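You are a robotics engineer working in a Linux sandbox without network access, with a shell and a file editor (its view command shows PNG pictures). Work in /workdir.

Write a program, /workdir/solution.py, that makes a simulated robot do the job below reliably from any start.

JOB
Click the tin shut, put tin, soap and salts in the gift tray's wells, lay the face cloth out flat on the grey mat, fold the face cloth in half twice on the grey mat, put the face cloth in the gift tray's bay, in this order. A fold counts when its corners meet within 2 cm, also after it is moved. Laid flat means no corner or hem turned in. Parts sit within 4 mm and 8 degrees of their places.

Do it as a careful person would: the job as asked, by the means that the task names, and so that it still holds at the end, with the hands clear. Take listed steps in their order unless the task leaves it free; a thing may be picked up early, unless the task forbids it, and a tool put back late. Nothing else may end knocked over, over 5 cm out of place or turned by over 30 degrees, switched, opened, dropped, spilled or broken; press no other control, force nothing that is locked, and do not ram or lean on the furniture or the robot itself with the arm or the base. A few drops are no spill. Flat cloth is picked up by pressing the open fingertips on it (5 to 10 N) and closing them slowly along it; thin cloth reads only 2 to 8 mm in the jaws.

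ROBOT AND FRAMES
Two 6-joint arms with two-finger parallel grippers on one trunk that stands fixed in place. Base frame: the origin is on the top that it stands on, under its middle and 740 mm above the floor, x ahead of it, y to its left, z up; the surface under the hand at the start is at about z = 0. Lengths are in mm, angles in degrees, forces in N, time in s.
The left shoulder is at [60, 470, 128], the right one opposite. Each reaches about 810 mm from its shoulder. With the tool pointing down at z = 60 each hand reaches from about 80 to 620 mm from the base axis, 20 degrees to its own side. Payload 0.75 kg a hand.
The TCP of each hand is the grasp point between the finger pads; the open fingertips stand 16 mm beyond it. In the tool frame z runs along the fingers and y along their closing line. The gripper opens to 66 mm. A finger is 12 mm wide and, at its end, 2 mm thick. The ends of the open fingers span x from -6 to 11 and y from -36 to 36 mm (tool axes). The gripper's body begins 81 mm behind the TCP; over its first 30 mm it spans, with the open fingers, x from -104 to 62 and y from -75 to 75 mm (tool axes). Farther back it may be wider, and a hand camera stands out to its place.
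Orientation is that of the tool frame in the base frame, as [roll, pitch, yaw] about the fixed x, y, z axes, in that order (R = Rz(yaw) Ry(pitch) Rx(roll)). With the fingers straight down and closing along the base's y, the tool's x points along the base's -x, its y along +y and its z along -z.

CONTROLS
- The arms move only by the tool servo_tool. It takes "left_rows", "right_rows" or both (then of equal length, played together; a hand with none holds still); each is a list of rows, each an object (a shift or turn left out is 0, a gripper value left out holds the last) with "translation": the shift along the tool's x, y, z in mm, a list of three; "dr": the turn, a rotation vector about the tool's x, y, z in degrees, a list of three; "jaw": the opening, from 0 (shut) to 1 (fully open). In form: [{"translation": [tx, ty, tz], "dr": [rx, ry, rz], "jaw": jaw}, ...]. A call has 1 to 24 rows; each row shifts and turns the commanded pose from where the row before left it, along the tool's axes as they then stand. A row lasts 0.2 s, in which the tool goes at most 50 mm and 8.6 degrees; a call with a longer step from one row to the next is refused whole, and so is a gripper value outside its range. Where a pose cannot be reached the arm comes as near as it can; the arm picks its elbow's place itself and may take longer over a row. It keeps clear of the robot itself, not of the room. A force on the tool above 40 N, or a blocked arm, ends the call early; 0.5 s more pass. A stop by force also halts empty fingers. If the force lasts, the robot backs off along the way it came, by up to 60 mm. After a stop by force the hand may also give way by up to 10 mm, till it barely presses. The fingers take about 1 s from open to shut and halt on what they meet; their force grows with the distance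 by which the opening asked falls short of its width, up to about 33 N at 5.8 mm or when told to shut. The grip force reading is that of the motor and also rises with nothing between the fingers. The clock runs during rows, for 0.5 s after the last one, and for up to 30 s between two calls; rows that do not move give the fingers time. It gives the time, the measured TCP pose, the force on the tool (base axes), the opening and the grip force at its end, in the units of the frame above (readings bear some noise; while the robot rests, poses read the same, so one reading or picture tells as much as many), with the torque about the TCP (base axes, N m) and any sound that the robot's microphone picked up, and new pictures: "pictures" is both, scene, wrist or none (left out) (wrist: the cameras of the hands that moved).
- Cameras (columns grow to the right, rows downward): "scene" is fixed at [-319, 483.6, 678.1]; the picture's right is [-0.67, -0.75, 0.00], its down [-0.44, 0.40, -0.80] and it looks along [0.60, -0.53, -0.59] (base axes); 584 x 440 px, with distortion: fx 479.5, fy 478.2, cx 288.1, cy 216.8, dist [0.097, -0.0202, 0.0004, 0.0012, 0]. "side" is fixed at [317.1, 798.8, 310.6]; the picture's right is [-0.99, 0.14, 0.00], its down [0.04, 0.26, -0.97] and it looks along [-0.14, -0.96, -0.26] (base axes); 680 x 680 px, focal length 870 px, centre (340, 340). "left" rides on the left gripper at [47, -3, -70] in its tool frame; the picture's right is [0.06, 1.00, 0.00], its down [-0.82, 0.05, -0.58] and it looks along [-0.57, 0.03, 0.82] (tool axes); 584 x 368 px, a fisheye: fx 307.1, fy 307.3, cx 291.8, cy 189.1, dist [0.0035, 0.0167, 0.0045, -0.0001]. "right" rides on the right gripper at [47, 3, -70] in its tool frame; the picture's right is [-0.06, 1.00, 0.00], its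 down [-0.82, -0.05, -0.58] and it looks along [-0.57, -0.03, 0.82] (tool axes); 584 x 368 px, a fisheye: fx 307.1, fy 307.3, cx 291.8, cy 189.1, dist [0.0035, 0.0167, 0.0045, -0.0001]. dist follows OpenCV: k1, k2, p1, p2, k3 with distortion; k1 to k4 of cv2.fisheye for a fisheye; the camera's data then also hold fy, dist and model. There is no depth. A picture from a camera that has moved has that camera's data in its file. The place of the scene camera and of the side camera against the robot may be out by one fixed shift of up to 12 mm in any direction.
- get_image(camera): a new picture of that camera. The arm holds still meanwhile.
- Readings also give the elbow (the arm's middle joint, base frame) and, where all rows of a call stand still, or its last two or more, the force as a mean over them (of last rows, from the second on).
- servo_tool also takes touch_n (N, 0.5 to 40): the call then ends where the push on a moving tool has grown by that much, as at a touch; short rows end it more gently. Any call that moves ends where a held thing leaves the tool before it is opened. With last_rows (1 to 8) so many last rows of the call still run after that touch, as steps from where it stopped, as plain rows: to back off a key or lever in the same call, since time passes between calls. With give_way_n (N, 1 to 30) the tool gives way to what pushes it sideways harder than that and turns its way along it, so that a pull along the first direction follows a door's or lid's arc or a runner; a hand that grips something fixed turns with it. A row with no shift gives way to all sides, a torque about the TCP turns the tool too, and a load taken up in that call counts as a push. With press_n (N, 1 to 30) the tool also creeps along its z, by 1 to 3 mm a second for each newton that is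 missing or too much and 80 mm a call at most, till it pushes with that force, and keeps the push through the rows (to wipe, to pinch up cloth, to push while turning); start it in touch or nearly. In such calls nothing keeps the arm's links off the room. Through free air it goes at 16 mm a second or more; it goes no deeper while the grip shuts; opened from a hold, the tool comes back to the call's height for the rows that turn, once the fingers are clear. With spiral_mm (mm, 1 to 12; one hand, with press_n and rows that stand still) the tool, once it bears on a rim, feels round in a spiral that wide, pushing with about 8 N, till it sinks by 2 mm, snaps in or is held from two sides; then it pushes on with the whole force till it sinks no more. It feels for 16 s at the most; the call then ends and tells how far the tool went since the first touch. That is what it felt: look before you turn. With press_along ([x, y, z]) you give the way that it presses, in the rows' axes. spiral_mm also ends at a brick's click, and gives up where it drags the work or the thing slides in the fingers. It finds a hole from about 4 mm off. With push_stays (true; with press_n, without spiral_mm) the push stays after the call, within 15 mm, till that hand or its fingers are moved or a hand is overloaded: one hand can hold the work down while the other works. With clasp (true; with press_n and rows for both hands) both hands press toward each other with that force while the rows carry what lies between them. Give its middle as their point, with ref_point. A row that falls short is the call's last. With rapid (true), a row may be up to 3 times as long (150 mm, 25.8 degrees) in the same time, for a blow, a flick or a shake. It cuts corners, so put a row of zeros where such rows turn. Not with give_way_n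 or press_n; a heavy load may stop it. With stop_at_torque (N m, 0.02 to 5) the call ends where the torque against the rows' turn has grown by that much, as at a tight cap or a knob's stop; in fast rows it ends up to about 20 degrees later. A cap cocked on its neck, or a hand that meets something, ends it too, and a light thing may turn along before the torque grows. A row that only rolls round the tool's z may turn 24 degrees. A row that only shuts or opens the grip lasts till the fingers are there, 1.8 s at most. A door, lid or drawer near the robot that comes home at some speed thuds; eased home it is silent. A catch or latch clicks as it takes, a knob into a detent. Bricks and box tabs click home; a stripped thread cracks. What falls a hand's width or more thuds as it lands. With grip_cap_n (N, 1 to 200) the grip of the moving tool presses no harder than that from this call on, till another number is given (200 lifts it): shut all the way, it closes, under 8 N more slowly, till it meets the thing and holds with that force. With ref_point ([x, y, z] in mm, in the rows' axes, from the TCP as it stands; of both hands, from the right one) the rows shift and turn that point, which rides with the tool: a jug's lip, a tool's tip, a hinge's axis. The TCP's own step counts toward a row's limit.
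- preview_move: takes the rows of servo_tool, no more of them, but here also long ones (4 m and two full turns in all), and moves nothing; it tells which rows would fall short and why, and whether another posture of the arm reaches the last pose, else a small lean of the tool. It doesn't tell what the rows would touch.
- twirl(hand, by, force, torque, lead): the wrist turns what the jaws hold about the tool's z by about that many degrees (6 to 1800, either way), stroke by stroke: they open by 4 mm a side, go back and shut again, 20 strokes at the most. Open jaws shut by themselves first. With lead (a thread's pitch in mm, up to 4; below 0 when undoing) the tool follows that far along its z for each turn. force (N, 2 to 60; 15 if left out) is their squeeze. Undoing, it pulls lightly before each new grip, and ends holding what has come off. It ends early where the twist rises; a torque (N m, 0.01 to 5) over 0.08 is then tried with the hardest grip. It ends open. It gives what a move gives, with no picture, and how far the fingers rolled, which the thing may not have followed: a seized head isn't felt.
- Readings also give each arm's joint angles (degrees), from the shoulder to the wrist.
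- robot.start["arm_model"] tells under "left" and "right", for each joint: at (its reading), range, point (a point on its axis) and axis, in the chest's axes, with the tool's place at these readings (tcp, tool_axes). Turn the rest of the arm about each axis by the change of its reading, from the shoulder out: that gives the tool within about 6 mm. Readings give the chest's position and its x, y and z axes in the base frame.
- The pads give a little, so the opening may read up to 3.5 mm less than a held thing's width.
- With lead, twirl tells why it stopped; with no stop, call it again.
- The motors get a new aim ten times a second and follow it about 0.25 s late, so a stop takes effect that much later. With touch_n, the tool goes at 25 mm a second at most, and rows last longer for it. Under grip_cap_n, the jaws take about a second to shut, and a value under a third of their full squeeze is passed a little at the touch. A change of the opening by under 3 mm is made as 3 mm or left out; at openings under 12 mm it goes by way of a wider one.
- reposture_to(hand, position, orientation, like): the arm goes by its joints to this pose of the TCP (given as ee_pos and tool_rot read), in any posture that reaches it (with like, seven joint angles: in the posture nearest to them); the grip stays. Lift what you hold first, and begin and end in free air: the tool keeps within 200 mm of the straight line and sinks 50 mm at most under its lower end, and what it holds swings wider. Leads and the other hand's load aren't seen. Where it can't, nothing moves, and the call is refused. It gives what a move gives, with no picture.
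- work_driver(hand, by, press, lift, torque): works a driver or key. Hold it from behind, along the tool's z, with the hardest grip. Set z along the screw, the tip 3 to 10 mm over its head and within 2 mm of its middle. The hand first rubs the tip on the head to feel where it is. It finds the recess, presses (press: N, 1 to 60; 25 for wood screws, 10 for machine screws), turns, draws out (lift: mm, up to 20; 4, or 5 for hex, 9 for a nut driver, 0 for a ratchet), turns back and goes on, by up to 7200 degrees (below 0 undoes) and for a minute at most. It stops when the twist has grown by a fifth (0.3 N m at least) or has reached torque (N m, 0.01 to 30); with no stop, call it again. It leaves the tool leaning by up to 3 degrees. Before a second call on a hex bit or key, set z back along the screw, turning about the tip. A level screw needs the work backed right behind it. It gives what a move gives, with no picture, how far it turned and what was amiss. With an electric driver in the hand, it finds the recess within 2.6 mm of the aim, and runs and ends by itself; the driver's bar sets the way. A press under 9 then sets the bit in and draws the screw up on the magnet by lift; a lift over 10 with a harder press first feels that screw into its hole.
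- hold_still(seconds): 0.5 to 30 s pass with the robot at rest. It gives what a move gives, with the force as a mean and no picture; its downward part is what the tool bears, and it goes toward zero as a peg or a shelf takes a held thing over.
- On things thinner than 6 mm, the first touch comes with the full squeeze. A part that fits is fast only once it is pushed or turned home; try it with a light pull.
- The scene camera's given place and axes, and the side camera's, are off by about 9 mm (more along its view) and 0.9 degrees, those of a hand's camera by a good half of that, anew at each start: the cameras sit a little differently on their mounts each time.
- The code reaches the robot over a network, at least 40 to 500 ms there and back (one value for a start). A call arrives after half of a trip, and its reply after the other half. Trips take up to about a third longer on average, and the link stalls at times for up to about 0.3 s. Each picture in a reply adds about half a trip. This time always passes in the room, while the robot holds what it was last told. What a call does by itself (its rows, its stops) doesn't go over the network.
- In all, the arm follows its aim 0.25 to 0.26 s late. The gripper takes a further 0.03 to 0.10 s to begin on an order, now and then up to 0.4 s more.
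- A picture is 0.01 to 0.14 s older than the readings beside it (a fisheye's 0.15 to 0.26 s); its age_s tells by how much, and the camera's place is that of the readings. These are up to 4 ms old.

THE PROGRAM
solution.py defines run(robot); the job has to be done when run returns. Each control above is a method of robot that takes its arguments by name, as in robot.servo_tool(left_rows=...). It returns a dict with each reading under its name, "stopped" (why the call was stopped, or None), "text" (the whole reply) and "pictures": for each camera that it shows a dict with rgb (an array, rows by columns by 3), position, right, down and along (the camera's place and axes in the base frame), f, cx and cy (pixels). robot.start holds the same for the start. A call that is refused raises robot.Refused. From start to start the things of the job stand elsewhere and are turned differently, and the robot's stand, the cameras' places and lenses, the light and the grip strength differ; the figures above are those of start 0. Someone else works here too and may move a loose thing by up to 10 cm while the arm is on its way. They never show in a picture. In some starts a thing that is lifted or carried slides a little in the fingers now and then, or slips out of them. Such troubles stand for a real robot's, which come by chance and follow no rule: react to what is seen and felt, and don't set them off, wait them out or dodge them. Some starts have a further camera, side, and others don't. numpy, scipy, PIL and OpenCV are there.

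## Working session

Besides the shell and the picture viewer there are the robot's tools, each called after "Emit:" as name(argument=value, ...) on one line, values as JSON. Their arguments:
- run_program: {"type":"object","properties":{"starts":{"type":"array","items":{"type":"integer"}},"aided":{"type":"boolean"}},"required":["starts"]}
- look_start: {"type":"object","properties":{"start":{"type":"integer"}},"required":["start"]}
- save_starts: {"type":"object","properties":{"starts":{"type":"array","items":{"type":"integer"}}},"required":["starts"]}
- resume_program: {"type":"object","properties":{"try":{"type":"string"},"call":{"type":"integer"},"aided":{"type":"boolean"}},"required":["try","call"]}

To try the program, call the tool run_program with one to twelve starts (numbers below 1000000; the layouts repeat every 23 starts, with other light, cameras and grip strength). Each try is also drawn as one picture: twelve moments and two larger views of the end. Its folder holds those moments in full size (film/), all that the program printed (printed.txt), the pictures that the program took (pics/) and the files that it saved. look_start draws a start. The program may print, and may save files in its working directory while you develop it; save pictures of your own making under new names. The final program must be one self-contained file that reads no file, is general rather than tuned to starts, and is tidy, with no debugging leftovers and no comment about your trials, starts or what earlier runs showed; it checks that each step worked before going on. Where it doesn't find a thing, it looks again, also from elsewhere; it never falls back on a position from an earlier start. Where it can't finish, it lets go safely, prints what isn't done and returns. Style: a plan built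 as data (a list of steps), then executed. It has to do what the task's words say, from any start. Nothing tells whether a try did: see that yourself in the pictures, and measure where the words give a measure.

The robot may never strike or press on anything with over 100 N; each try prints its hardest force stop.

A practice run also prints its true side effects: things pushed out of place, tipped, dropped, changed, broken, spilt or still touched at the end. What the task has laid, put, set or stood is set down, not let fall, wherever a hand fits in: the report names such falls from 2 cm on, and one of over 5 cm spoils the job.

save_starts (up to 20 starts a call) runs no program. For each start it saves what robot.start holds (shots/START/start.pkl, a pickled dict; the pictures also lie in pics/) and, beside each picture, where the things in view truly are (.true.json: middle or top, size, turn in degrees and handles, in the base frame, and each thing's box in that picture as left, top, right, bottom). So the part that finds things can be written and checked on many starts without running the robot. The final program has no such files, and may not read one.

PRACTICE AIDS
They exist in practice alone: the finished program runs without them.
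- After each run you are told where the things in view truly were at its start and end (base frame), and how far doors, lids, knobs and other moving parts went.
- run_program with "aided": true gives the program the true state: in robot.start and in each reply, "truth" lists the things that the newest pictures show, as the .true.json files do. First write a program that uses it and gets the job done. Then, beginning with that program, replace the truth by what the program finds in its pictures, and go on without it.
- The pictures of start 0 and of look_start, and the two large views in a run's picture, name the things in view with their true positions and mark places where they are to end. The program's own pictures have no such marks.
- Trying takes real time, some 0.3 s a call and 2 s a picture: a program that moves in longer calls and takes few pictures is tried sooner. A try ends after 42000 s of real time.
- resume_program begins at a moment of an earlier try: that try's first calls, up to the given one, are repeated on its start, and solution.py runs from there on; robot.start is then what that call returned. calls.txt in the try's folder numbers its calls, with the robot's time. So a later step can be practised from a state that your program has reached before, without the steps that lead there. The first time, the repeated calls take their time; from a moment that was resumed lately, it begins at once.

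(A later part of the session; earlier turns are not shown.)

```bash
cd /workdir; cat src/i_folder.py
```

```text
# ---------------------------------------------------------------- laying out, folding and packing the cloth

class Folder:
    """The steps with the face cloth."""

    SKEW, OVER_RIGHT, OVER_LEFT, ASIDE = 7.8, 5.5, -2.5, -3.4
    NEAR_X, LEFT_Y = 150.0, -44.0
    BITE, PRESS = 19, 13
    LIFTING = ((2, 40), (0, 97), (-20, 159), (-45, 212))
    LAYING = ((133, 204), (133, 146), (119, 115), (80, 75), (40, 35), (14, 9), (0, 0))

    def __init__(self, world, packer):
        self.world, self.packer, self.hands = world, packer, Hands(world)
        self.left, self.right = world.arms
        self.tray_home = self.goal = self.view = None
        self.folds = 0

    # ------------------------------------------------------------ room on the mat

    def tray_edge(self):
        """How far to the right the tray reaches."""
        return carry(self.world.tray, raised(box_corners((0, 0), TRAY_SIZE), 0))[:, 1].min()

    def make_room(self):
        """Choose the cloth's place on the mat, and slide the tray off it if need be."""
        mat, slack = self.world.mat[:2, 3], (np.array(MAT_SIZE) - CLOTH_SIDE) / 2 - 14
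        beside = self.tray_edge() - CLOTH_SIDE / 2 - 18
        self.goal = np.clip([215, beside if -186 < beside < -150 else -150], mat - slack, mat + slack)
        lack = self.goal[1] - beside
        if lack > 3:
            self.tray_home = self.world.tray[:2, 3] if self.tray_home is None else self.tray_home
            self.packer.slide_tray(self.world.tray[:2, 3] + [0, lack + 25])

    def put_tray_back(self):
        if self.tray_home is not None:
            self.packer.slide_tray(self.tray_home)

    # ------------------------------------------------------------ seeing

    def find(self, point=None, height=CLOTH_HEIGHT, scale=1.0, first=None):
        """Look at the cloth where it is expected, else all over the table."""
        spots = [(self.right, self.goal + offset) for offset in ([80, -280], [0, 0], [220, -100], [120, -450])]
        spots += [(self.left, self.world.tray[:2, 3]), (self.left, np.array([400.0, 150.0]))]
        for arm, spot in ([] if point is None else [(first or self.right, point)]) + spots:
            self.view = self.hands.view(arm, spot, height, scale)
            if self.view is not None:
                return self.view
            scale = 1.0
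        raise Trouble("the face cloth could not be found")

    def lies_flat(self):
        sheet = self.view.sheet
        print("!  sheet %.2f" % (self.view.area / CLOTH_SIDE ** 2), sheet.sides.round(), "%.1f" % sheet.misfit, self.view.whole, tell(self))  # DEBUG
        return self.view.open.mean() > 0.93 and sheet.misfit < 13 and np.abs(sheet.sides - CLOTH_SIDE).max() < 12

    def lies_as_strip(self):
        strip = self.view.sheet
        print("!  strip", strip.sides.round(), "%.1f" % strip.misfit)  # DEBUG
        return strip.misfit < 24 and 115 < strip.size[0] < 165 and 260 < strip.size[1] < 310

    def lies_as_square(self):
        square = self.view.sheet
        print("!  square", square.sides.round(), "%.1f" % square.misfit)  # DEBUG
        return square.misfit < 28 and 110 < square.size.min() and square.size.max() < 170

    def lies_in_bay(self):
        outline = carry(inverse(self.world.tray), raised(self.view.outline, 0))
        return np.percentile(outside_box(outline, BAY_CENTRE, BAY_SIZE), 95) < 6

    def next_action(self):
        """Look at the cloth afresh and tell which action its state calls for."""
        self.find(None if self.view is None else self.view.middle, LAYER * 2 ** self.folds - 3)
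        if self.folds == 2 and self.lies_in_bay():
            return self.put_tray_back
        if outside_box(carry(inverse(self.world.tray), raised(self.view.middle, 0)), (0, 0), TRAY_SIZE) < 0:
            raise Trouble("the face cloth lies across the gift tray")
        if self.folds and self.lies_as_square():
            self.folds = 2
            return self.pack
        if self.folds and self.lies_as_strip():
            return self.fold_twice
        return self.lay_flat

    def clean_corners(self):
        corners = [corner for corner in self.view.corners() if corner.flaw < 6]
        print("   corners", [(c.point.round(), round(c.inward), round(float(c.flaw), 1)) for c in corners])  # DEBUG
        return corners

    def left_reaches(self, corner):
        return self.hands.leaned(self.left, stance(corner.inside(24), 0, -90), most=30) is not None

    def overhang(self, sheet):
        return outside_box(carry(inverse(self.world.mat), raised(sheet.corners, 0)), (0, 0), MAT_SIZE).max()

    # ------------------------------------------------------------ laying out

    def draw_out(self):
        """Draw the heap by its best corner to the far left of the mat."""
        end = np.array([425.0, min(max(self.goal[1] + 115, -25), self.tray_edge() - 30)])
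        corners = self.clean_corners()
        if corners:
            start = min(corners, key=lambda corner: corner.flaw + norm(corner.point - end) / 40).inside(22)
        else:
            start = self.view.front(unit(end - self.view.middle), 18)
        self.hands.slide({self.right: (start, end)})
        self.find(end + unit(start - end) * 150)

    def swing_round(self):
        """Draw the corner that is to lie near and left toward its place, which frees the corner next to it."""
        end = np.array([190.0, self.goal[1] + 115])
        start = min(self.clean_corners(), key=lambda corner: norm(corner.point - end)).inside(22)
        print("!  swing", start.round(), end.round())  # DEBUG
        self.hands.slide({self.right: (start, end)})
        self.find(self.goal + [60, -20])

    def near_hem(self):
        """Two neighbouring corners, left and right, by which both hands can draw the cloth to its place."""
        pairs = [(a, b) for a, b in product(self.clean_corners(), repeat=2)
                 if 200 < norm(a.point - b.point) < 295 and 62 < bearing(a.point - b.point) < 150
                 and (self.view.middle - a.point) @ across(b.point - a.point) > 0 and self.left_reaches(a)]
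        return min(pairs, default=None,
                   key=lambda pair: pair[0].flaw + pair[1].flaw + abs(bearing(pair[0].point - pair[1].point) - 90) / 3)

    def spread(self, hem):
        """Draw the hem taut and square to the mat, then toward the robot."""
        starts = [corner.inside(24) for corner in hem]
        ends = np.array([102.0, self.goal[1]]) + [[0, 133], [0, -128]]
        x = max(min(start[0] for start in starts) - 10, ends[0][0])
        self.hands.slide({arm: (start, np.array([x, end[1]]), end)
                          for arm, start, end in zip((self.left, self.right), starts, ends)})
        self.find(self.goal)

    def free_run(self, start, way, most):
        """How far a fingertip can draw the cloth that way before it nears the tray, the robot or the wall."""
        for length in range(0, int(most), 5):
            point = start + way * (length + 5)
            if (point[0] > 530 and way[0] > 0 or point[0] < (110 if point[1] > -130 else 40) and way[0] < 0
                    or point[1] > self.tray_edge() - 28 and way[1] > 0 or point[1] < -580 and way[1] < 0
                    or not 175 < norm(point - self.right.base) < 660):
                return length
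        return most

    def draw(self, way, length):
        start = self.view.front(way, 18)
        shift = way * self.free_run(start, way, length)
        print("!  draw", start.round(), shift.round())  # DEBUG
        self.hands.slide({self.right: (start, start + shift)})
        self.find(self.view.middle + shift)

    def move_by(self, shift):
        """Draw the flat cloth by a shift, or by as much of it as there is room for."""
        def gain(way):
            wanted = max(shift @ way, 0)
            return wanted ** 2 - (wanted - min(self.free_run(self.view.front(way, 18), way, wanted), wanted)) ** 2

        way = max((heading(bearing(shift) + more) for more in sorted(range(-60, 61, 15), key=abs)), key=gain)
        self.draw(way, shift @ way + 8)

    def unroll(self):
        """Draw the cloth away from what is turned under, which rolls out behind it."""
        square = self.view.full_square()
        rim = np.vstack([line_edge(a, b, 10)[:, :2] for a, b in zip(square, np.roll(square, -1, 0))] + [square])
        lack = np.maximum(outside_polygon(rim, self.view.outline), 0.1)
        way = -unit(lack ** 2 @ (rim - square.mean(0)))
        length = 2 * lack.max() + 90
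        short = length - self.free_run(self.view.front(way, 18), way, length)
        if short > 30:
            self.draw(-way, short)
        self.draw(way, length)

    def lay_flat(self):
        self.folds = 0
        self.find()
        for share in (0.8, 0.45, 0.45, 0.35):
            if self.view.area > share * CLOTH_SIDE ** 2:
                return self.smooth()
            self.draw_out()
        raise Trouble("the face cloth would not open")

    def smooth(self):
        spread = False
        for attempt in range(8):
            if self.lies_flat():
                sheet = self.view.sheet
                shift, askew = self.goal - sheet.middle, abs(bearing(sheet.ahead))
                print("!  place", shift.round(), round(askew), round(self.overhang(sheet)))  # DEBUG
                if askew < 11 and np.all(np.abs(shift) < [32, 22]) and self.overhang(sheet) < 3 * attempt + 2:
                    return
                if askew < 7:
                    self.move_by(shift)
                elif shift[0] < -45 and self.left_reaches(sheet.corner(2)):
                    self.spread((sheet.corner(2), sheet.corner(3)))
                else:
                    self.move_by(shift + [90, 0])
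            elif self.near_hem() and not spread:
                self.spread(self.near_hem())
                spread = True
            elif attempt == 0 and self.clean_corners():
                self.swing_round()
            else:
                self.unroll()
        raise Trouble("the face cloth would not lie flat")

    # ------------------------------------------------------------ folding

    def fold_once(self):
        """Turn the far hem over toward the robot, askew by what the second fold will take back."""
        sheet = self.view.sheet
        far_right, far_left, near_left, near_right = sheet.corners
        side = unit(near_left - near_right)
        way, twist = across(side), math.degrees((self.OVER_LEFT - self.OVER_RIGHT) / CLOTH_SIDE)
        bias = side * self.SKEW - way * 0.06 * (sheet.middle[1] + 146)
        hems = [Hem(self.left, (far_left, far_right), (near_left, near_right), 25, 1, bias + way * self.OVER_LEFT, twist),
                Hem(self.right, (far_right, far_left), (near_right, near_left), 25, 1, bias + way * self.OVER_RIGHT, twist)]
        self.hands.turn_over(hems, self.NEAR_X - min(near_left[0], near_right[0]) - Hem.DRAG)
        self.folds = 1
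        self.find(hems[0].lying - side * 140 - way * 70, 2 * LAYER - 3, 0.8)
        if not self.lies_as_strip():
            raise Trouble("the first fold's corners do not meet")

    def line_up(self):
        """Draw the strip to the right, where the hand that folds it has room to lean clear of the mast and the tray."""
        strip = self.view.sheet
        left_y = max(self.LEFT_Y, self.world.mat[1, 3] - MAT_SIZE[1] / 2 + 205)
        shift = np.array([0, left_y - strip.corners[1:3, 1].mean()])
        if shift[1] < -16:
            start = self.view.front(unit(shift), 30)
            self.hands.slide({self.right: (start, start + shift)}, height=2 * LAYER + 3)
            self.find(strip.middle + shift, 2 * LAYER - 3, 0.8)
            print("!  lined", shift.round(), (self.view.middle - strip.middle).round(), tell(self))  # DEBUG
            if not self.lies_as_strip():
                raise Trouble("the first fold has come apart")

    def fold_twice(self):
        """Turn the strip's right end over onto its left end, so that the first fold comes to lie on itself."""
        self.line_up()
        strip = self.view.sheet
        far_right, far_left, near_left, near_right = strip.corners
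        aside = self.ASIDE + np.clip(strip.sides[1] - strip.sides[3], -8, 8)
        hem = Hem(self.right, (near_right, far_right), (near_left, far_left), 50, 2, strip.ahead * aside,
                  length=strip.size[1])
        self.hands.turn_over([hem], min(near_left[1] + 70 - self.tray_edge(), near_right[1] + 335, 50))
        self.folds = 2
        self.hands.wipe(hem)
        self.find(hem.lying + (hem.along - hem.way) * 70, 3 * LAYER, 0.65)
        if not self.lies_as_square():
            raise Trouble("the second fold's corners do not meet")

    # ------------------------------------------------------------ packing

    def corner_grip(self, square):
        """A pose that pinches an open edge beside the four corners, and the way from there into the cloth."""
        corner, arm = square.corners[2], self.left
        legs = unit(square.corners[[1, 3]] - corner)
        for side, tilt, flip in product((1, 0), sorted(range(-28, 29, 4), key=abs), (0, 180)):
            along, inward = legs[side], legs[1 - side]
            point = corner + along * 31 + inward * self.BITE
            pose = swung(stance(point, 0, arm.facing(point, bearing(along) + flip), along * tilt), inward * 13)
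            if all(self.hands.fits(arm, shifted(pose, up=up)) for up in (0, 60)):
                return pose, inward
        raise Trouble("the folded face cloth is out of reach")

    def way_into_bay(self, grip, diagonal, middle):
        """A path that lays the hanging cloth along a diagonal of the bay; `middle` is from the grip."""
        tray, choices = self.world.tray, []
        for quarter in range(4):
            spin = bearing(tray[:, 0]) + 45 + 90 * quarter - bearing(diagonal)
            turned = turn([0, 0, spin])[:2, :2]
            point = carry(tray, raised(BAY_CENTRE, 0))[:2] - turned @ middle
            end = stance(point, BAY_FLOOR + 13, self.left.facing(point, grip[3] + spin), turned @ grip[4:])
            wished = [shifted(end, turned @ diagonal * run, rise) for run, rise in self.LAYING]
            path = [self.hands.leaned(self.left, pose, most=21) for pose in wished]
            if all(pose is not None for pose in path):
                choices.append((abs(end[3] - grip[3]) + 8 * norm(np.subtract(path, wished)[:, 4:]).max(), path))
        if not choices:
            raise Trouble("the bay is out of reach")
        return min(choices, key=lambda choice: choice[0])[1]

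    def pack(self):
        """Take the folded cloth by its four corners, so that they stay together, and lay it in the bay."""
        hands, arm, square = self.hands, self.left, self.view.sheet
        self.packer.find_tray()
        corner, diagonal = square.corners[2], unit(square.middle - square.corners[2])
        grip, inward = self.corner_grip(square)
        path = self.way_into_bay(grip, diagonal, square.middle - grip[:2] - inward * 15)
        self.world.park(self.right)
        self.world.travel(arm, shifted(grip, up=60), jaw=FULL_GAP, rest=2, pictures="wrist")
        seen = hands.close_view(arm, 2.5 * LAYER).corner_near(corner, unit(square.corners[[1, 3]] - corner) * 70)
        print("!  stack", grip.round(), None if seen is None else (seen - corner).round(1), uv(self, across(square.ahead), seen))  # DEBUG
        if seen is None:
            raise Trouble("the folded face cloth is not where it was")
        grip = shifted(grip, seen - corner)
        hands.pinch({arm: grip}, 14, self.PRESS, FULL_GAP)
        print("!  took", arm.gap, (arm.pose() - grip)[:3].round(), tell(self))  # DEBUG
        hands.carry({arm: [hands.reach(arm, shifted(grip, diagonal * run, rise)) for run, rise in self.LIFTING]}, 90)
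        print("!  hang", arm.gap, tell(self), path[0].round(), path[-1].round())  # DEBUG
        self.world.travel(arm, path[0], height=212, speed=120)
        hands.carry({arm: path[1:]}, 90)
        print("!  laid", arm.gap, tell(self))  # DEBUG
        hands.rig.stay([arm], 5, jaw=FULL_GAP)
        hands.rise([arm])
        T = turn([0, 0, path[-1][3] - grip[3]])[:2, :2]  # DEBUG
        print("!  free", tell(self, T @ across(square.ahead)))  # DEBUG
        self.find(carry(self.world.tray, raised(BAY_CENTRE, 0))[:2], BAY_FLOOR + 3 * LAYER, 0.65, arm)
        print("!  bay", tell(self, T @ across(square.ahead)), (carry(inverse(self.world.tray), raised(self.view.middle, 0))[:2] - BAY_CENTRE).round())  # DEBUG
        if not self.lies_in_bay():
            raise Trouble("the face cloth does not lie in the bay")

    def inspect(self):
        if not self.lies_as_square():
            self.find(self.view.middle, BAY_FLOOR + 3 * LAYER, 0.8, self.left)
            if not self.lies_as_square():
                raise Trouble("the face cloth's corners have come apart")
```

```bash
cd /workdir; cat src/d_world.py; cat src/f_parts_view.py
```

```text
# ---------------------------------------------------------------- looking and calibrating

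HAND_POINTS = np.array([[x, y, z] for x, y, z in (
    (3, -36, 12), (3, 36, 12), (3, -50, -45), (3, 50, -45), (25, -75, -85), (25, 75, -85), (-25, -75, -85),
    (-25, 75, -85), (62, 0, -85), (-104, -25, -95), (-104, 25, -95), (-104, 0, -140), (0, 0, -140), (0, 0, -200))])


def room_for_hand(pose, bases):
    """How far a hand at this pose stays from the mast and the arms' bases."""
    points = carry(tool_frame(pose), HAND_POINTS)
    mast = norm(points[:, :2] + np.outer(np.maximum(points[:, 2] - 80, 0), [0.3, 0]))
    room = (mast - np.interp(points[:, 2], [60, 75, 95, 110], [50, 35, 35, 24])).min()
    for base in bases:
        room = min(room, (norm(points[:, :2] - base) - np.where(points[:, 2] < 25, 112, 78)).min())
    return room


def room_between(first, second):
    """How far two hands at these poses stay from each other."""
    way = unit(first[:2] - second[:2])
    near, far = (carry(tool_frame(pose), HAND_POINTS)[:, :2] @ way for pose in (second, first))
    return far.min() - near.max()


class Sighting:
    """A shape seen by a hand's camera, with the arm's readings at that moment."""

    def __init__(self, arm, thing, fit, play):
        self.arm, self.thing, self.local = arm, thing, fit.local
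        self.joints, self.read = arm.joints, arm.read
        spread = 0.36 * np.linalg.inv(fit.information + np.diag([1e-3] * 3 + [1e-2] * 3))
        spread += np.diag(np.repeat(play, 3) ** 2)
        self.whiten = np.linalg.cholesky(np.linalg.inv(spread)).T


class World:
    """Where tray and mat are, and the arms' calibration against them."""

    def __init__(self, rig):
        self.rig = rig
        self.arms = (rig.left, rig.right)
        self.places = {}
        self.sightings = []

    @property
    def tray(self):
        return self.places[TRAY]

    @property
    def mat(self):
        return self.places[MAT]

    def can_stand(self, arm, pose, room=15):
        return room_for_hand(pose, [other.base for other in self.arms]) > room and arm.reaches(pose)

    def headroom(self, pose):
        """How far the hand's body stays above the tray and the filled wells."""
        points = carry(inverse(self.tray) @ tool_frame(pose), HAND_POINTS[2:])
        tops = np.where(outside_box(points, (0, 0), TRAY_SIZE) < 12, TRAY_TOP, 0.0)
        tops[outside_box(points, (0, TIN_WELL[1]), (186, 60)) < 18] = 68
        return (points[:, 2] - tops).min()

    def rest_pose(self, arm):
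        """Out of the other arm's way, high over the table."""
        point = arm.base + [210, -0.1 * arm.base[1]]
        return stance(point, 220, arm.outward(point))

    def park(self, arm, **options):
        rest = self.rest_pose(arm)
        if norm(arm.goal[:3] - rest[:3]) > 5 and not self.travel(arm, rest, **options):
            free = stance(arm.goal[:2] + [60, 0], arm.goal[2] + 80, arm.goal[3])
            if not (self.rig.go(arm, free, speed=80) and self.travel(arm, rest, **options)):
                raise Trouble("the " + arm.side + " arm is held up")

    def within_reach(self, arm, pose):
        """The pose, drawn at its height toward the arm's rest as far as it must be."""
        way = (self.rest_pose(arm) - pose) * [1, 1, 0, 1, 1, 1]
        return next((pose + way * share for share in np.arange(0, 1, 0.04) if arm.reaches(pose + way * share)), pose)

    def travel(self, arm, pose, height=110, speed=220, **options):
        """Go to a pose by way of a safe height."""
        path = []
        if norm(pose[:2] - arm.goal[:2]) > 30:
            first, last = (shifted(end, up=max(height - end[2], 0)) for end in (arm.goal, pose))
            count = math.ceil(max(norm((last - first)[:3]) / 88, norm((last - first)[3:]) / 21))
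            shares = np.linspace(0, 1, count + 1)[int(arm.goal[2] >= height):count + int(pose[2] < height)]
            path = [self.within_reach(arm, first + (last - first) * share) for share in shares]
        return self.rig.go(arm, *path, pose, speed=speed, **options)

    def vantage(self, arm, target, distance, twist, tilt, aim):
        """A pose near the wished one whose camera sees `target` at the angle `aim` from the fingers' line."""
        wishes = sorted(((abs(more) / 30 + abs(lean) / 8 + (1 - near) * 14, more, lean, near)
                         for more in range(-150, 151, 30) for lean in (-16, -8, 0, 8, 16, 32, 48)
                         for near in (1.0, 0.9, 0.8)))
        for _, more, lean, near in wishes:
            yaw = arm.outward(target) + twist + more
            pose = stance((0, 0), 0, yaw, heading(yaw) * (tilt + lean))
            tool = tool_frame(pose)
            sight = tool[:3, :3] @ turn([0, -aim, 0])[:, 2]
            pose[:3] += raised(target, 0) - sight * distance * near - carry(tool, arm.mount[:3, 3])
            if pose[2] > 100 and abs(tilt + lean) < 40 and self.can_stand(arm, pose, 40):
                return pose
        return None

    def camera(self, arm):
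        """The arm's newest picture, placed by the calibration."""
        if arm.side not in self.rig.reply["pictures"]:
            self.rig.stay([arm], 2, pictures="wrist")
        camera = Camera(self.rig.reply["pictures"][arm.side])
        camera.place = arm.true_tool() @ arm.mount
        return camera

    def look(self, arm, target, distance, twist, tilt, aim=30):
        """A picture of the target by that arm's camera, or None if it cannot get there."""
        pose = self.vantage(arm, target, distance, twist, tilt, aim)
        if pose is None:
            return None
        other = self.arms[arm is self.arms[0]]
        if norm(other.goal[:2] - pose[:2]) < 330:
            self.park(other)
        self.travel(arm, pose, rest=2, jaw=FULL_GAP, pictures="wrist")
        return self.camera(arm)

    def clear_for(self, thing, camera):
        """The pixels in which nothing known hides the thing's edges."""
        clear = clear_mask(camera.rgb) & ~ndimage.binary_dilation(cloth_mask(camera.rgb), iterations=4)
        if thing is MAT and TRAY in self.places:
            clear &= ~box_mask(camera, self.tray, TRAY_SIZE, TRAY_TOP, 15)
        return clear

    def level(self, place):
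        return flat_frame(place[0, 3], place[1, 3], bearing(place[:, 0]))

    def discover(self, arm, thing, spots, part):
        """Search the table for a thing, from one spot after another."""
        for spot, twist in spots:
            for enough in (part, 0.7 * part):
                camera = self.look(arm, spot, 430, twist, -28)
                if camera is None:
                    break
                fit = thing.find(camera, self.clear_for(thing, camera))
                if thing.trusts(fit, enough):
                    self.places[thing] = self.level(camera.place @ fit.local)
                    self.note(arm, thing, fit)
                    return True
                if not thing.trusts(fit, 0.2):
                    break
                spot = (camera.place @ fit.local)[:2, 3]
        return False

    def note(self, arm, thing, fit):
        self.sightings.append(Sighting(arm, thing, fit, (0.1, 0.05) if thing is None else (0.7, 0.15)))
        self.adjust()

    def sight(self, arm, thing, camera):
        """Add the picture's view of a thing that is already known to the calibration."""
        clear = self.clear_for(thing, camera)
        fit = max((thing.fit(camera, self.places[thing], reach, clear) for reach in (8, 24)),
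                  key=lambda fit: fit.agreed)
        if thing.trusts(fit, 0.25) and norm((camera.place @ fit.local - self.places[thing])[:3, 3]) < 45:
            self.note(arm, thing, fit)
            return True
        return False

    def follow_tray(self, camera, hidden=False, search=False):
        """Update the tray's place from a picture; False if the picture does not bear it out."""
        clear = clear_mask(camera.rgb) & ~ndimage.binary_dilation(cloth_mask(camera.rgb) | hidden, iterations=4)
        fits = [TRAY.fit(camera, self.tray, reach, clear, True) for reach in (8, 24)]
        if search and max(fit.share for fit in fits) < 0.5:
            fits += [TRAY.fit(camera, place, 12, clear, True) for place in TRAY.search(camera, clear)]
        for fit in sorted(fits, key=lambda fit: -fit.agreed * fit.share):
            place = self.level(camera.place @ fit.local)
            moved = norm((place - self.tray)[:2, 3])
            share, agreed = (0.2, 14) if moved < 2 else (0.28, 20) if moved < 8 else (0.5, 70)
            print("   tray", fit.agreed, "%.2f" % fit.share, (inverse(self.tray) @ place)[:2, 3])  # DEBUG
            if fit.share > share and fit.agreed > agreed:
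                self.places[TRAY] = place
                return True
        return False

    def sight_fingers(self, arm, camera):
        """Tie the camera to the fingertips that it sees."""
        fit = finger_edges(arm.gap).fit(camera, camera.place @ inverse(arm.mount), 8, np.ones(camera.rgb.shape[:2]))
        if fit.share > 0.8:
            self.note(arm, None, fit)

    def adjust(self):
        """Fit joint offsets, camera mounts and the things' places to all sightings."""
        things = list(self.places)
        priors = np.tile([1.0, 0.7, 0.7, 2.5, 2.5, 2.5, 5, 5, 5, 0.5, 0.5, 0.5], 2)

        def unpack(values):
            arms = {arm: (part[:6], arm.given_mount @ nudge(part[6:]))
                    for arm, part in zip(self.arms, values[:24].reshape(2, 12))}
            places = {thing: self.places[thing] @ flat_frame(*part)
                      for thing, part in zip(things, values[24:].reshape(-1, 3))}
            return arms, places

        def misses(values):
            arms, places = unpack(values)
            rows = [values[:24] / priors]
            for seen in self.sightings:
                offsets, mount = arms[seen.arm]
                expected = inverse(mount)
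                if seen.thing is not None:
                    expected = expected @ inverse(seen.arm.correction(seen.joints, offsets) @ seen.read)
                    expected = expected @ places[seen.thing]
                miss = expected @ inverse(seen.local)
                rows.append(seen.whiten @ np.r_[miss[:3, 3], turn_of(miss[:3, :3])])
            return np.concatenate(rows)

        mounts = [inverse(arm.given_mount) @ arm.mount for arm in self.arms]
        values = [np.r_[arm.offsets, mount[:3, 3], turn_of(mount[:3, :3])] for arm, mount in zip(self.arms, mounts)]
        solved = least_squares(misses, np.concatenate(values + [np.zeros(3 * len(things))]),
                               loss="soft_l1", f_scale=2.0, max_nfev=12, ftol=1e-3)
        arms, self.places = unpack(solved.x)
        for arm, (offsets, mount) in arms.items():
            before = arm.pose()
            arm.offsets, arm.mount = offsets, mount
            arm.goal = arm.goal + arm.pose() - before
        print("   adjust", len(self.sightings), "chi %.2f" % np.abs(solved.fun).mean(), np.abs(solved.fun).max().round(1), solved.x[:24], self.tray[:2, 3])  # DEBUG

    def survey(self):
        """Find tray and mat, and calibrate each arm on several views of them."""
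        left, right = self.arms
        self.rig.move({arm: [self.rest_pose(arm)] for arm in self.arms}, speed=220, jaw=FULL_GAP)
        if not self.discover(left, TRAY, [((260, 170), 90), ((260, 20), 150), ((200, 280), -150), ((400, 170), 150),
                                          ((150, 120), 150)], 0.45):
            raise Trouble("the gift tray was not found")
        for distance, twist, tilt in ((350, 150, -25), (260, 60, -5), (240, -30, 0), (330, -130, -15)):
            camera = self.look(left, self.tray[:2, 3], distance, twist, tilt)
            if camera is not None and self.sight(left, TRAY, camera) and tilt >= -5:
                camera.place = left.true_tool() @ left.mount
                self.sight_fingers(left, camera)
        if not self.discover(right, MAT, [((190, -170), -150), ((190, -170), 150), ((300, -250), -150),
                                          ((250, -50), -150), ((250, -350), 150)], 0.5):
            raise Trouble("the grey mat was not found")
        between = (self.tray[:2, 3] + self.mat[:2, 3]) / 2
        for arm, target, distance, twist, tilt in (
                (right, self.mat[:2, 3], 370, -60, -20), (right, between, 350, 0, 10),
                (right, self.mat[:2, 3], 400, 60, -20), (right, self.mat[:2, 3], 310, 150, -5),
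                (left, between, 380, -150, -35), (left, self.mat[:2, 3], 370, 0, 12)):
            camera = self.look(arm, target, distance, twist, tilt)
            for thing in (MAT, TRAY) if camera is not None else ():
                self.sight(arm, thing, camera)
                camera.place = arm.true_tool() @ arm.mount
            if camera is not None and arm is right and tilt >= -5:
                self.sight_fingers(arm, camera)


# ---------------------------------------------------------------- tin, lid, soap and salts in pictures

def tints(rgb, blur=0.9):
    """Redness, blueness and brightness (logarithmic) against the wood in the picture."""
    red, green, blue = np.moveaxis(np.log(cv2.GaussianBlur(rgb.astype(np.float32), (0, 0), blur) + 8), -1, 0)
    channels = np.array([red - green, blue - green, green])
    wood = (channels[1] < -0.17) & (channels[0] > 0.05) & (green > 4.2)
    return channels - (np.median(channels[:, wood], 1) if wood.sum() > 500 else np.array([0.18, -0.35, 5.2]))[:, None, None]


def ramp(values, low, high):
    return np.clip((values - low) / (high - low), 0, 1)


def is_teal(rgb):
    red, _, _ = tints(rgb)
    return ramp(-red, 0.1, 0.8)


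def is_yellow(rgb):
    """In glare, yellow and wood look nearly alike; there the brighter passes for yellow, with less weight."""
    red, blue, light = tints(rgb)
    yellow = ramp(-red - 0.25 * blue - 0.7 * np.maximum(blue, 0), 0.02, 0.14)
    yellow *= ramp(red, -0.45, -0.3) * ramp(light, -0.9, -0.6)
    red, green, _ = np.moveaxis(cv2.GaussianBlur(rgb.astype(np.float32), (0, 0), 0.9) + 1, -1, 0)
    glare = ramp(green / red, 0.95, 0.975) * ramp(green, 225, 235)
    return np.maximum(yellow * (1 - 0.35 * glare), 0.65 * glare)


def is_scrub(rgb):
    red, blue, _ = tints(rgb)
    light = cv2.medianBlur(tints(rgb)[2].astype(np.float32), 5)
    return ramp(blue, 0.02, 0.26) * ramp(light, -0.15, 0.02) * ramp(-red, -0.15, -0.05) * ramp(red, -0.45, -0.3)


def is_lilac(rgb):
    red, blue, light = tints(rgb)
    return ramp(blue, 0.04, 0.38) * ramp(red, -0.19, -0.13) * ramp(-red, -0.2, -0.1) * ramp(light, -1.2, -0.9)


def cylinder(radius, bottom, top, taper=0.0):
    return np.vstack([raised(ring_edge((0, 0), r, r / 8), z) for r, z in ((radius - taper, bottom), (radius, top))])


def rounded_box(size, radius):
    ways = unit(np.array([way for way in np.ndindex(5, 5, 5) if max(way) == 4 or min(way) == 0]) - 2.0)
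    inner = np.asarray(size) / 2 - radius
    corners = np.vstack([ways[(ways * signs >= 0).all(1)] * radius + inner * signs
                         for signs in 2 * np.array(list(np.ndindex(2, 2, 2))) - 1])
    return corners + [0, 0, size[2] / 2]


class Part:
    """A small thing of one colour. Its frame stands on the middle of its foot; the jaws take it across x."""

    def __init__(self, name, size, grip_height, solid, colour, cap=None):
        self.name, self.grip_height, self.solid, self.colour, self.cap = name, grip_height, solid, colour, cap
        self.width, self.length, self.height = size
        self.round = self.width == self.length
        self.radius = self.width / 2 if self.round else math.hypot(self.width, self.length) / 2
        self.bulk = cylinder(self.radius, 0, self.height) if self.round else solid

    def sunk(self, depth):
        """What shows of the part when it stands in a well."""
        part = copy.copy(self)
        part.solid = np.maximum(self.solid, [-np.inf, -np.inf, depth])
        return part


class PartView:
    """One part's colour in one picture. Fits come with a score from 0 to 1."""

    def __init__(self, part, camera):
        self.part, self.camera = part, camera
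        signal = part.colour(camera.rgb).astype(np.float32)
        self.mask = signal > 0.5
        self.falling = cv2.GaussianBlur(-60 * signal, (0, 0), 0.8)
        self.clear = clear_mask(camera.rgb, 2, self.mask)

    def uncapped(self, place):
        return np.True_ if self.part.cap is None else ~cover(self.camera, carry(place, self.part.cap))

    def rim(self, place):
        """Points of the solid on its outline in the picture, with the outward normals there."""
        pixels = self.camera.pixels(carry(place, self.part.solid))
        order = cv2.convexHull(pixels.astype(np.float32), returnPoints=False)[:, 0]
        order = np.r_[order, order[0]]
        sides = np.diff(pixels[order], axis=0)
        along = np.r_[0, np.cumsum(norm(sides))]
        marks = (np.arange(90) + 0.5) * along[-1] / 90
        points = np.stack([np.interp(marks, along, values) for values in self.part.solid[order].T], -1)
        return points, -across(unit(sides))[np.searchsorted(along, marks) - 1]

    def score(self, place):
        inside, uncapped = cover(self.camera, carry(place, self.part.solid)), self.uncapped(place)
        clear = self.clear & uncapped
        around = ndimage.binary_dilation(inside, iterations=max(3, round(0.12 * math.sqrt(inside.sum())))) & ~inside
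        if (inside & clear).sum() < 0.2 * max((inside & uncapped).sum(), 300) or not (around & clear).any():
            return 0.0
        return float(self.mask[inside & clear].mean() - self.mask[around & clear].mean())

    def refine(self, place, rises=False, reach=24):
        """Slide and turn the part on its foot, and raise it if allowed, till its outline fits."""
        slack = np.array([30, 30, 0.01 if self.part.round else 30, 30 if rises else 0.01])
        values = np.zeros(4)

        def pixels(points, values):
            return self.camera.pixels(carry(place @ flat_frame(*values), points))

        for span in [span for span in (24, 12, 8, 5, 3, 2) if span <= reach]:
            points, normals = self.rim(place @ flat_frame(*values))
            found, weights = feel_edges(self.falling, self.clear & self.uncapped(place @ flat_frame(*values)),
                                        pixels(points, values), normals, span)
            values = least_squares(lambda v: np.r_[weights * ((pixels(points, v) - found) * normals).sum(1), v / slack],
                                   values, loss="cauchy", f_scale=span / 4, max_nfev=12).x
        place = place @ flat_frame(*values)
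        return place, self.score(place)

    def near(self, place, rises=False):
        return max((self.refine(place, rises, reach) for reach in (8, 24)), key=lambda fit: fit[1])

    def search(self, ground):
        """The best fit anywhere; `ground` gives the height to stand on at a point, or None."""
        labels, _ = ndimage.label(ndimage.binary_opening(self.mask & self.clear, np.ones((3, 3))))
        fits = [(None, 0.0)]
        for label in np.argsort(-np.bincount(labels.ravel())[1:])[:10]:
            pixels, z = np.argwhere(labels == label + 1)[:, ::-1], BAY_FLOOR
            for _ in range(2):
                if z is not None:
                    points = self.camera.on_plane(pixels, z + self.part.solid[:, 2].mean())[:, :2]
                    z = ground(points.mean(0))
            if z is None:
                continue
            _, (first, second), angle = cv2.minAreaRect(points.astype(np.float32))
            place = flat_frame(*points.mean(0), angle + 90 * (first > second), z)
            if 0.2 < len(pixels) / max(cover(self.camera, carry(place, self.part.solid)).sum(), 100) < 1.8:
                fits.append(self.near(place))
        return max(fits, key=lambda fit: fit[1])


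LID = Part("the lid", (52, 52, 12.5), 1.8, cylinder(25.3, 0, 12.3, 0.8), is_teal)
TIN = Part("the open tin", (50, 50, 34), 16, cylinder(23.5, 33, 33.1), is_scrub)
SHUT_TIN = Part("the tin", (52, 52, 38.5), 17, cylinder(25.3, 26.2, 38.5, 0.8), is_teal)
SOAP = Part("the soap", (40, 60, 28), 14, rounded_box((40, 60, 28), 4), is_yellow)
SALTS = Part("the salts", (25, 25, 62), 25, cylinder(12.5, 0, 52), is_lilac, cylinder(12.5, 51, 63))
WELLS = {SHUT_TIN: (TIN_WELL, 12.0), SOAP: (SOAP_WELL, 10.0), SALTS: (SALTS_WELL, 18.0)}
```

```bash
cd /workdir; cat src/g_packer.py
```

```text
# ---------------------------------------------------------------- handling tin, lid, soap and salts

class Hold:
    """A part in the jaws: its frame in the tool's, and how the camera saw it when it was taken."""

    def __init__(self, part, local, seen):
        self.part, self.local, self.seen = part, local, seen

    def pose(self, foot, yaw):
        """The hand's pose that has the part's foot at this point."""
        pose = stance(foot, foot[2], yaw)
        pose[:3] += foot - (tool_frame(pose) @ self.local)[:3, 3]
        return pose


class Packer:
    """The left hand's work with the small parts."""

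    VIEWS = ((270, 60, -5), (270, -60, -5), (330, 150, -15), (330, -130, -15), (400, 0, -25), (400, 120, -30))

    def __init__(self, world):
        self.world, self.rig, self.arm = world, world.rig, world.rig.left
        self.places = {}
        self.seated = set()

    # ------------------------------------------------------------ seeing

    def ground(self, point):
        """The height of what a part would stand on at a point; None far from the tray."""
        local = carry(inverse(self.world.tray), raised(point, 0))
        if outside_box(local, (0, 0), TRAY_SIZE) > 0:
            return 0.0 if norm(local) < 350 and norm(point[:2]) > 65 else None
        return BAY_FLOOR if outside_box(local, BAY_CENTRE, BAY_SIZE) < 0 else TRAY_TOP

    def well(self, part):
        centre, depth = WELLS[part]
        return self.world.tray @ flat_frame(*centre, 0, TRAY_TOP - depth)

    def picture(self, hold=None, search=False):
        """The newest picture; the tray's place is brought up to date from it."""
        camera = self.world.camera(self.arm)
        places = dict(self.places)
        if hold:
            places[hold.part] = self.arm.true_tool() @ hold.local
        hidden = sum(cover(camera, carry(place, part.bulk)) for part, place in places.items()) > 0
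        self.tray_seen = self.world.follow_tray(camera, hidden, search)
        self.places.update({part: self.well(part) for part in self.seated})
        return camera

    def spot(self, part, camera, hold=None, least=0.55):
        """Update a part's place from a picture if it shows better than `least`; its score then, else 0."""
        view = PartView(part, camera)
        if hold:
            view.clear &= ~ndimage.binary_dilation(hold.part.colour(camera.rgb) > 0.3, iterations=3)
        place, score = view.near(self.places[part]) if part in self.places else (None, 0.0)
        if score < 0.8:
            elsewhere = view.search(self.ground)
            place, score = elsewhere if elsewhere[1] > score + 0.12 else (place, score)
        print("   spot", part.name, "%.2f" % score, None if place is None else carry(inverse(self.world.tray), place[:3, 3]))  # DEBUG
        if score <= least:
            return 0.0
        self.places[part] = place
        return score

    def find(self, *parts):
        """Look over the tray, from further places if need be, till all these parts have shown well."""
        scores = dict.fromkeys(parts, 0.55)
        for distance, twist, tilt in self.VIEWS:
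            if self.world.look(self.arm, carry(self.world.tray, raised(BAY_CENTRE, 0)), distance, twist, tilt):
                camera = self.picture(search=True)
                for part in {*self.places, *parts} - self.seated if self.tray_seen else ():
                    least = scores.get(part, 0.8)
                    scores[part] = self.spot(part, camera, least=min(least, 0.85)) or least
                if min(scores.values()) >= 0.8:
                    return
        missing = [part.name for part in parts if scores[part] == 0.55]
        if missing:
            raise Trouble(" and ".join(missing) + " could not be found")

    def in_jaws(self, part, local):
        """Where the newest picture shows the held part in the tool's frame, or None."""
        camera = Camera(self.rig.reply["pictures"][self.arm.side])
        camera.place = self.arm.mount
        seen, score = PartView(part, camera).near(local, rises=True)
        print("   in jaws", "%.2f" % score, seen[:3, 3] - local[:3, 3], self.arm.gap)  # DEBUG
        return seen if score > 0.5 and self.grips(part) else None

    def grips(self, part):
        return self.arm.gap > part.width - 6

    # ------------------------------------------------------------ planning

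    def finger_room(self, part, pose, opening):
        """How far the opened fingers stay from the other parts and from the tray's walls."""
        fingers = pose[:2] + np.outer([-1, 1], across(heading(pose[3]))) * (opening / 2 + 3)
        room = [norm(fingers - place[:2, 3]).min() - other.radius - 6 - 0.3 * (place[2, 3] + other.height - pose[2])
                for other, place in self.places.items()
                if other is not part and place[2, 3] + other.height > pose[2] - 3
                and norm(place[:2, 3] - pose[:2]) > 15]
        if pose[2] < TRAY_TOP + 1.5:
            local = carry(inverse(self.world.tray), raised(fingers, 0))
            walls = np.maximum(-outside_box(local, BAY_CENTRE, BAY_SIZE), outside_box(local, (0, 0), TRAY_SIZE))
            room.append(walls.min() - 7)
        return min(room + [10.0])

    def best_stance(self, part, place, opening, goal=None):
        """The hand's pose for a part at `place` that also suits `goal`; a round part is not turned on the way."""
        goal = place if goal is None else goal
        spin = 0 if part.round else wrap(bearing(goal[:, 1]) - bearing(place[:, 1]), 180)
        over_walls = np.clip(TRAY_TOP + 2 - place[2, 3], part.grip_height, max(part.height - 8, part.grip_height))
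        choices = []
        for more in range(0, 360, 15 if part.round else 180):
            yaw = self.arm.facing(place[:2, 3], bearing(place[:, 1]) + more)
            for height in {part.grip_height, over_walls}:
                first, last = (stance(spot[:2, 3], spot[2, 3] + height, yaw + turned)
                               for spot, turned in ((place, 0), (goal, spin)))
                room = min(self.finger_room(part, first, opening), self.finger_room(part, last, part.width + 12))
                choices.append((abs(yaw + spin / 2 - self.arm.outward(first)) / 60 + height / 4 - room, first, last))
        for _, first, last in sorted(choices, key=lambda choice: choice[0]):
            if self.world.can_stand(self.arm, first, 20) and self.world.can_stand(self.arm, last, 20):
                return first
        if goal is place:
            raise Trouble(part.name + " is out of reach")
        return self.best_stance(part, place, opening)

    def route(self, hold, start, end):
        """A path of poses that keeps the held part and the fingers clear of the other parts."""
        foot = min((tool_frame(pose) @ hold.local)[2, 3] for pose in (start, end))
        tall = [(other, place) for other, place in self.places.items() if place[2, 3] + other.height > foot - 4]
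        reach = max(hold.part.radius, hold.part.width / 2 + 12) + 5
        for side in sorted(range(-120, 121, 20), key=abs):
            middle = shifted((start + end) / 2, across(unit(end[:2] - start[:2])) * side)
            if self.world.can_stand(self.arm, middle) and all(
                    distance_to_leg(place[:2, 3], a[:2], b[:2]) > other.radius + reach
                    for other, place in tall for a, b in ((start, middle), (middle, end))):
                return [start, middle, end]
        rise = max([place[2, 3] + other.height + 8 - foot for other, place in tall] + [0])
        return [shifted(start, up=rise), shifted(end, up=rise), end]

    def free_spot(self, part):
        """The place in the bay that is farthest from its walls and from the other parts."""
        def room(place):
            walls = -outside_box(carry(inverse(self.world.tray), place[:3, 3]), BAY_CENTRE, BAY_SIZE)
            return min([walls] + [norm(other[:2, 3] - place[:2, 3]) - 30
                                  for key, other in self.places.items() if key is not part])
        return max((self.world.tray @ flat_frame(BAY_CENTRE[0] + x, BAY_CENTRE[1] + y, 0, BAY_FLOOR)
                    for x in range(-50, 51, 25) for y in range(-50, 51, 25)), key=room)

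    # ------------------------------------------------------------ acting

    def rise(self, jaw=None):
        pose = self.arm.goal
        self.rig.go(self.arm, shifted(pose, up=max(95 - pose[2], 30)), speed=120, jaw=jaw)

    def pick(self, part, goal=None):
        """Take a part after two close looks at it; None if it is not where it was or is not held."""
        arm, opening = self.arm, min(part.width + 20, FULL_GAP)
        grasp = self.best_stance(part, self.places[part], opening, goal)
        top = self.places[part][2, 3] + part.height
        hover = shifted(grasp, heading(grasp[3]) * (-35 if part is SALTS else 0), max(85, top + 25) - grasp[2])
        self.world.travel(arm, hover, height=95, jaw=FULL_GAP, rest=2, pictures="wrist")
        for close in (False, True):
            before = self.places[part]
            if (not self.spot(part, self.picture(), least=0.4)
                    or norm((self.places[part] - before)[:2, 3]) > (4 if close else 15)):
                self.rise()
                return None
            place = self.places[part]
            grasp[:2] = place[:2, 3]
            if not part.round:
                grasp[3] += wrap(bearing(place[:, 1]) - grasp[3], 180)
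            if not close:
                self.rig.go(arm, shifted(grasp, up=top + 9 - grasp[2]), speed=90, rest=2, pictures="wrist")
        self.rig.lower(arm, grasp, (10, 4.5, 0), jaw=opening)
        self.rig.stay([arm], 3, jaw=0, pictures="wrist")
        local = inverse(arm.true_tool()) @ flat_frame(*place[:2, 3], arm.pose()[3] + 90, place[2, 3])
        local[1, 3] = 0
        seen = self.in_jaws(part, local)
        if seen is None:
            self.let_go(part)
            return None
        del self.places[part]
        return Hold(part, seen if norm((seen - local)[:3, 3]) > 6 else local, seen)

    def let_go(self, part):
        self.rig.stay([self.arm], jaw=min(part.width + 12, FULL_GAP))
        self.rise()

    def bring(self, hold, place, rim, aside=0.0):
        """Carry the held part over `place`, or `aside` of it, a little above `rim`; False if it is lost."""
        arm, part, now = self.arm, hold.part, self.arm.goal
        yaw = now[3] + (0 if part.round else wrap(bearing(place[:, 1]) - now[3], 180))
        seated = hold.pose(place[:3, 3], yaw)
        if not self.world.can_stand(arm, seated) or self.finger_room(part, seated, part.width + 12) < 0:
            yaw = self.best_stance(part, place, part.width + 12)[3]
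        point = place[:2, 3] + heading(yaw) * aside
        tops = [other[2, 3] + key.height - 6 for key, other in self.places.items()
                if aside and norm(other[:2, 3] - point) < key.radius + part.radius + 15]
        end = hold.pose(raised(point, max(rim, TRAY_TOP, *tops) + 14), yaw)
        start = shifted(now, up=max(end[2] - now[2], 0))
        return self.rig.go(arm, start, *self.route(hold, start, end), speed=90, rest=2, pictures="wrist")

    def slide(self, hold):
        """Allow for what the part has slid in the jaws; how far it slid, or None if it is gone."""
        seen = self.in_jaws(hold.part, hold.seen) if self.arm.side in self.rig.reply["pictures"] else None
        if seen is None:
            return None
        slid = (seen - hold.seen)[:3, 3] * [1, 0, 1]
        if norm(slid) > 1.2:
            hold.local, hold.seen = frame(slid) @ hold.local, seen
        return norm(slid)

    def feel_in(self, hold, place, rim):
        """Lower the part into a seat, circling lightly on its rim; True if it got down to `place`."""
        arm = self.arm
        yaw = arm.goal[3] + (0 if hold.part.round else wrap(bearing(place[:, 1]) - arm.goal[3], 180))
        mouth, depth = hold.pose(raised(place[:2, 3], rim), yaw), rim - place[2, 3]
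        circles = [shifted(mouth, heading(45 * k) * (1.2 + 0.11 * k), -2 - 0.09 * k) for k in range(16)]
        if not (self.rig.lower(arm, mouth, (9.5, 5.5, 2)) and self.rig.play(
                {arm: [mouth] + [shifted(mouth, up=-2)] * 2 + circles + [shifted(mouth, up=-5)] * 3})):
            return False
        print("   felt", arm.pose() - mouth, arm.force)  # DEBUG
        if arm.pose()[2] > mouth[2] - 2.2:
            return False
        mouth[:2] = (mouth[:2] + arm.pose()[:2]) / 2
        if depth > 14 and not (self.rig.lower(arm, mouth, (-8,)) and arm.force[2] < 6.5 and arm.pose()[2] < mouth[2] - 5):
            return False
        print("   half", arm.pose() - mouth, arm.force)  # DEBUG
        self.rig.lower(arm, mouth, (-depth,))
        print("   down", arm.pose() - mouth, arm.force)  # DEBUG
        return arm.pose()[2] < mouth[2] - depth + 2.5

    def set_down(self, hold):
        """Put the held part back on the bay's floor."""
        place = self.free_spot(hold.part)
        if self.bring(hold, place, TRAY_TOP) and self.grips(hold.part):
            self.slide(hold)
            self.rig.lower(self.arm, hold.pose(place[:3, 3], self.arm.goal[3]), (6, -1))
        self.places[hold.part] = place
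        self.let_go(hold.part)

    def seat(self, part):
        """The frame that a part is to get to, and the height of the rim round it."""
        if part is LID:
            tin = self.places[TIN]
            return tin @ frame([0, 0, TIN.height - 6.5]), tin[2, 3] + TIN.height
        return self.well(part), TRAY_TOP

    def deliver(self, part):
        """Carry a part into its seat, which is looked at once more on the way, and let it go."""
        hold = self.pick(part, self.seat(part)[0])
        if hold is None:
            return False
        touched, aside = False, 40 if part is LID else 0
        for _ in range(5):
            place, rim = self.seat(part)
            self.bring(hold, place, rim, aside)
            slid = self.slide(hold)
            if not self.grips(part):
                self.rise(jaw=FULL_GAP)
                return False
            if slid is None or (touched and slid > 2.5):
                break
            camera = self.picture(hold, search=True)
            if not (self.spot(TIN, camera, hold) if part is LID else self.tray_seen):
                if aside:
                    break
                aside = 40
                continue
            if norm((self.seat(part)[0] - place)[:2, 3]) > 10:
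                continue
            place, rim = self.seat(part)
            if aside and not (self.bring(hold, place, rim) and self.slide(hold) is not None):
                continue
            if self.feel_in(hold, place, rim):
                self.let_go(part)
                if part is not LID:
                    self.places[part] = place
                return True
            touched = True
        self.set_down(hold)
        return False

    # ------------------------------------------------------------ the steps

    def press_lid(self):
        """Press the lid home with shut fingers, harder till it snaps."""
        arm, place = self.arm, self.places[SHUT_TIN]
        touch = stance(place[:2, 3], place[2, 3] + SHUT_TIN.height + 2, arm.goal[3])
        self.world.travel(arm, shifted(touch, up=25), jaw=0, rest=4)
        self.rig.lower(arm, touch, (8, 2))
        snaps = self.rig.snaps
        for force in (14, 30):
            if self.rig.snaps == snaps:
                self.rig.stay([arm], 12, press_n=force)
        self.rise()

    def shut_tin(self):
        self.find(TIN, LID, SOAP, SALTS)
        for _ in range(5):
            snaps = self.rig.snaps
            if self.deliver(LID):
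                self.places[SHUT_TIN] = self.places.pop(TIN)
                if self.rig.snaps == snaps:
                    self.press_lid()
                if self.rig.snaps > snaps:
                    return
                self.places[TIN] = self.places.pop(SHUT_TIN)
                self.places[LID] = self.places[TIN] @ frame([0, 0, TIN.height - 4])
                hold = self.pick(LID)
                if hold:
                    self.set_down(hold)
            self.find(TIN, LID)
        raise Trouble("the tin did not click shut")

    def sits_in_well(self, part):
        """Whether a close look shows the part down in its well."""
        for _ in range(2):
            pose = self.best_stance(part, self.well(part), 0)
            self.world.travel(self.arm, stance(pose[:2] - heading(pose[3]) * 30, 100, pose[3]), height=100,
                              jaw=FULL_GAP, rest=2, pictures="wrist")
            before = self.world.tray
            camera = self.picture(search=True)
            if norm((self.world.tray - before)[:2, 3]) < 10:
                break
        place, score = PartView(part.sunk(WELLS[part][1]), camera).near(self.well(part), rises=True)
        off = inverse(self.well(part)) @ place
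        print("!  sits", part.name, "%.2f" % score, off[:3, 3], "%.1f" % bearing(off[:, 0]))  # DEBUG
        return score > 0.55 and norm(off[:2, 3]) < 5 and off[2, 3] < 0.65 * WELLS[part][1]

    def find_tray(self):
        for distance, twist, tilt in self.VIEWS:
            if self.world.look(self.arm, self.world.tray[:2, 3], distance + 40, twist, tilt):
                self.picture(search=True)
                if self.tray_seen:
                    return
        raise Trouble("the gift tray could not be found")

    def wall_grip(self, shift):
        """A pose astride the bay's wall, as nearly in line with the tray's middle and the shift as may be."""
        tray, half = self.world.tray, np.array(TRAY_SIZE) / 2 - 3
        spots = [((side * half[0], y), 90) for side in (-1, 1) for y in range(-115, 11, 25)]
        spots += [((x, -half[1]), 0) for x in range(-75, 76, 25)]
        spots = [(carry(tray, raised(local, 0))[:2], bearing(tray[:, 0]) + yaw) for local, yaw in spots]
        for point, yaw in sorted(spots, key=lambda spot: abs((spot[0] - tray[:2, 3]) @ across(shift))):
            pose = stance(point, BAY_FLOOR + 7, self.arm.facing(point, yaw, 180))
            if all(self.world.can_stand(self.arm, shifted(pose, share * shift), 30) for share in (0, 1)):
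                return pose
        raise Trouble("the gift tray's wall is out of reach")

    def slide_tray(self, point):
        """Slide the tray by its wall till its middle is at that point."""
        for _ in range(4):
            self.find_tray()
            shift = point - self.world.tray[:2, 3]
            print("!  tray off", shift, "%.1f" % bearing(self.world.tray[:, 0]))  # DEBUG
            if norm(shift) < 12:
                return
            pose = self.wall_grip(shift)
            self.world.travel(self.arm, shifted(pose, up=45), jaw=26, rest=3)
            if self.rig.lower(self.arm, pose, (18, 0)):
                self.rig.stay([self.arm], 3, jaw=0)
                if self.arm.gap > 2 and self.rig.go(self.arm, shifted(pose, shift + unit(shift) * 9), speed=50):
                    self.world.places[TRAY] = frame(raised(shift, 0)) @ self.world.tray
                self.rig.stay([self.arm], 2, jaw=24)
            self.rise()
        raise Trouble("the gift tray would not slide")

    def fill_well(self, part):
        for attempt in range(6):
            if attempt or part not in self.places:
                self.find(part)
            over_well = norm((self.places[part] - self.well(part))[:2, 3]) < 8
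            if over_well and self.sits_in_well(part) or self.deliver(part) and self.sits_in_well(part):
                self.seated.add(part)
                return
            print("! again", part.name)  # DEBUG
        raise Trouble(part.name + " did not go into the well")
```

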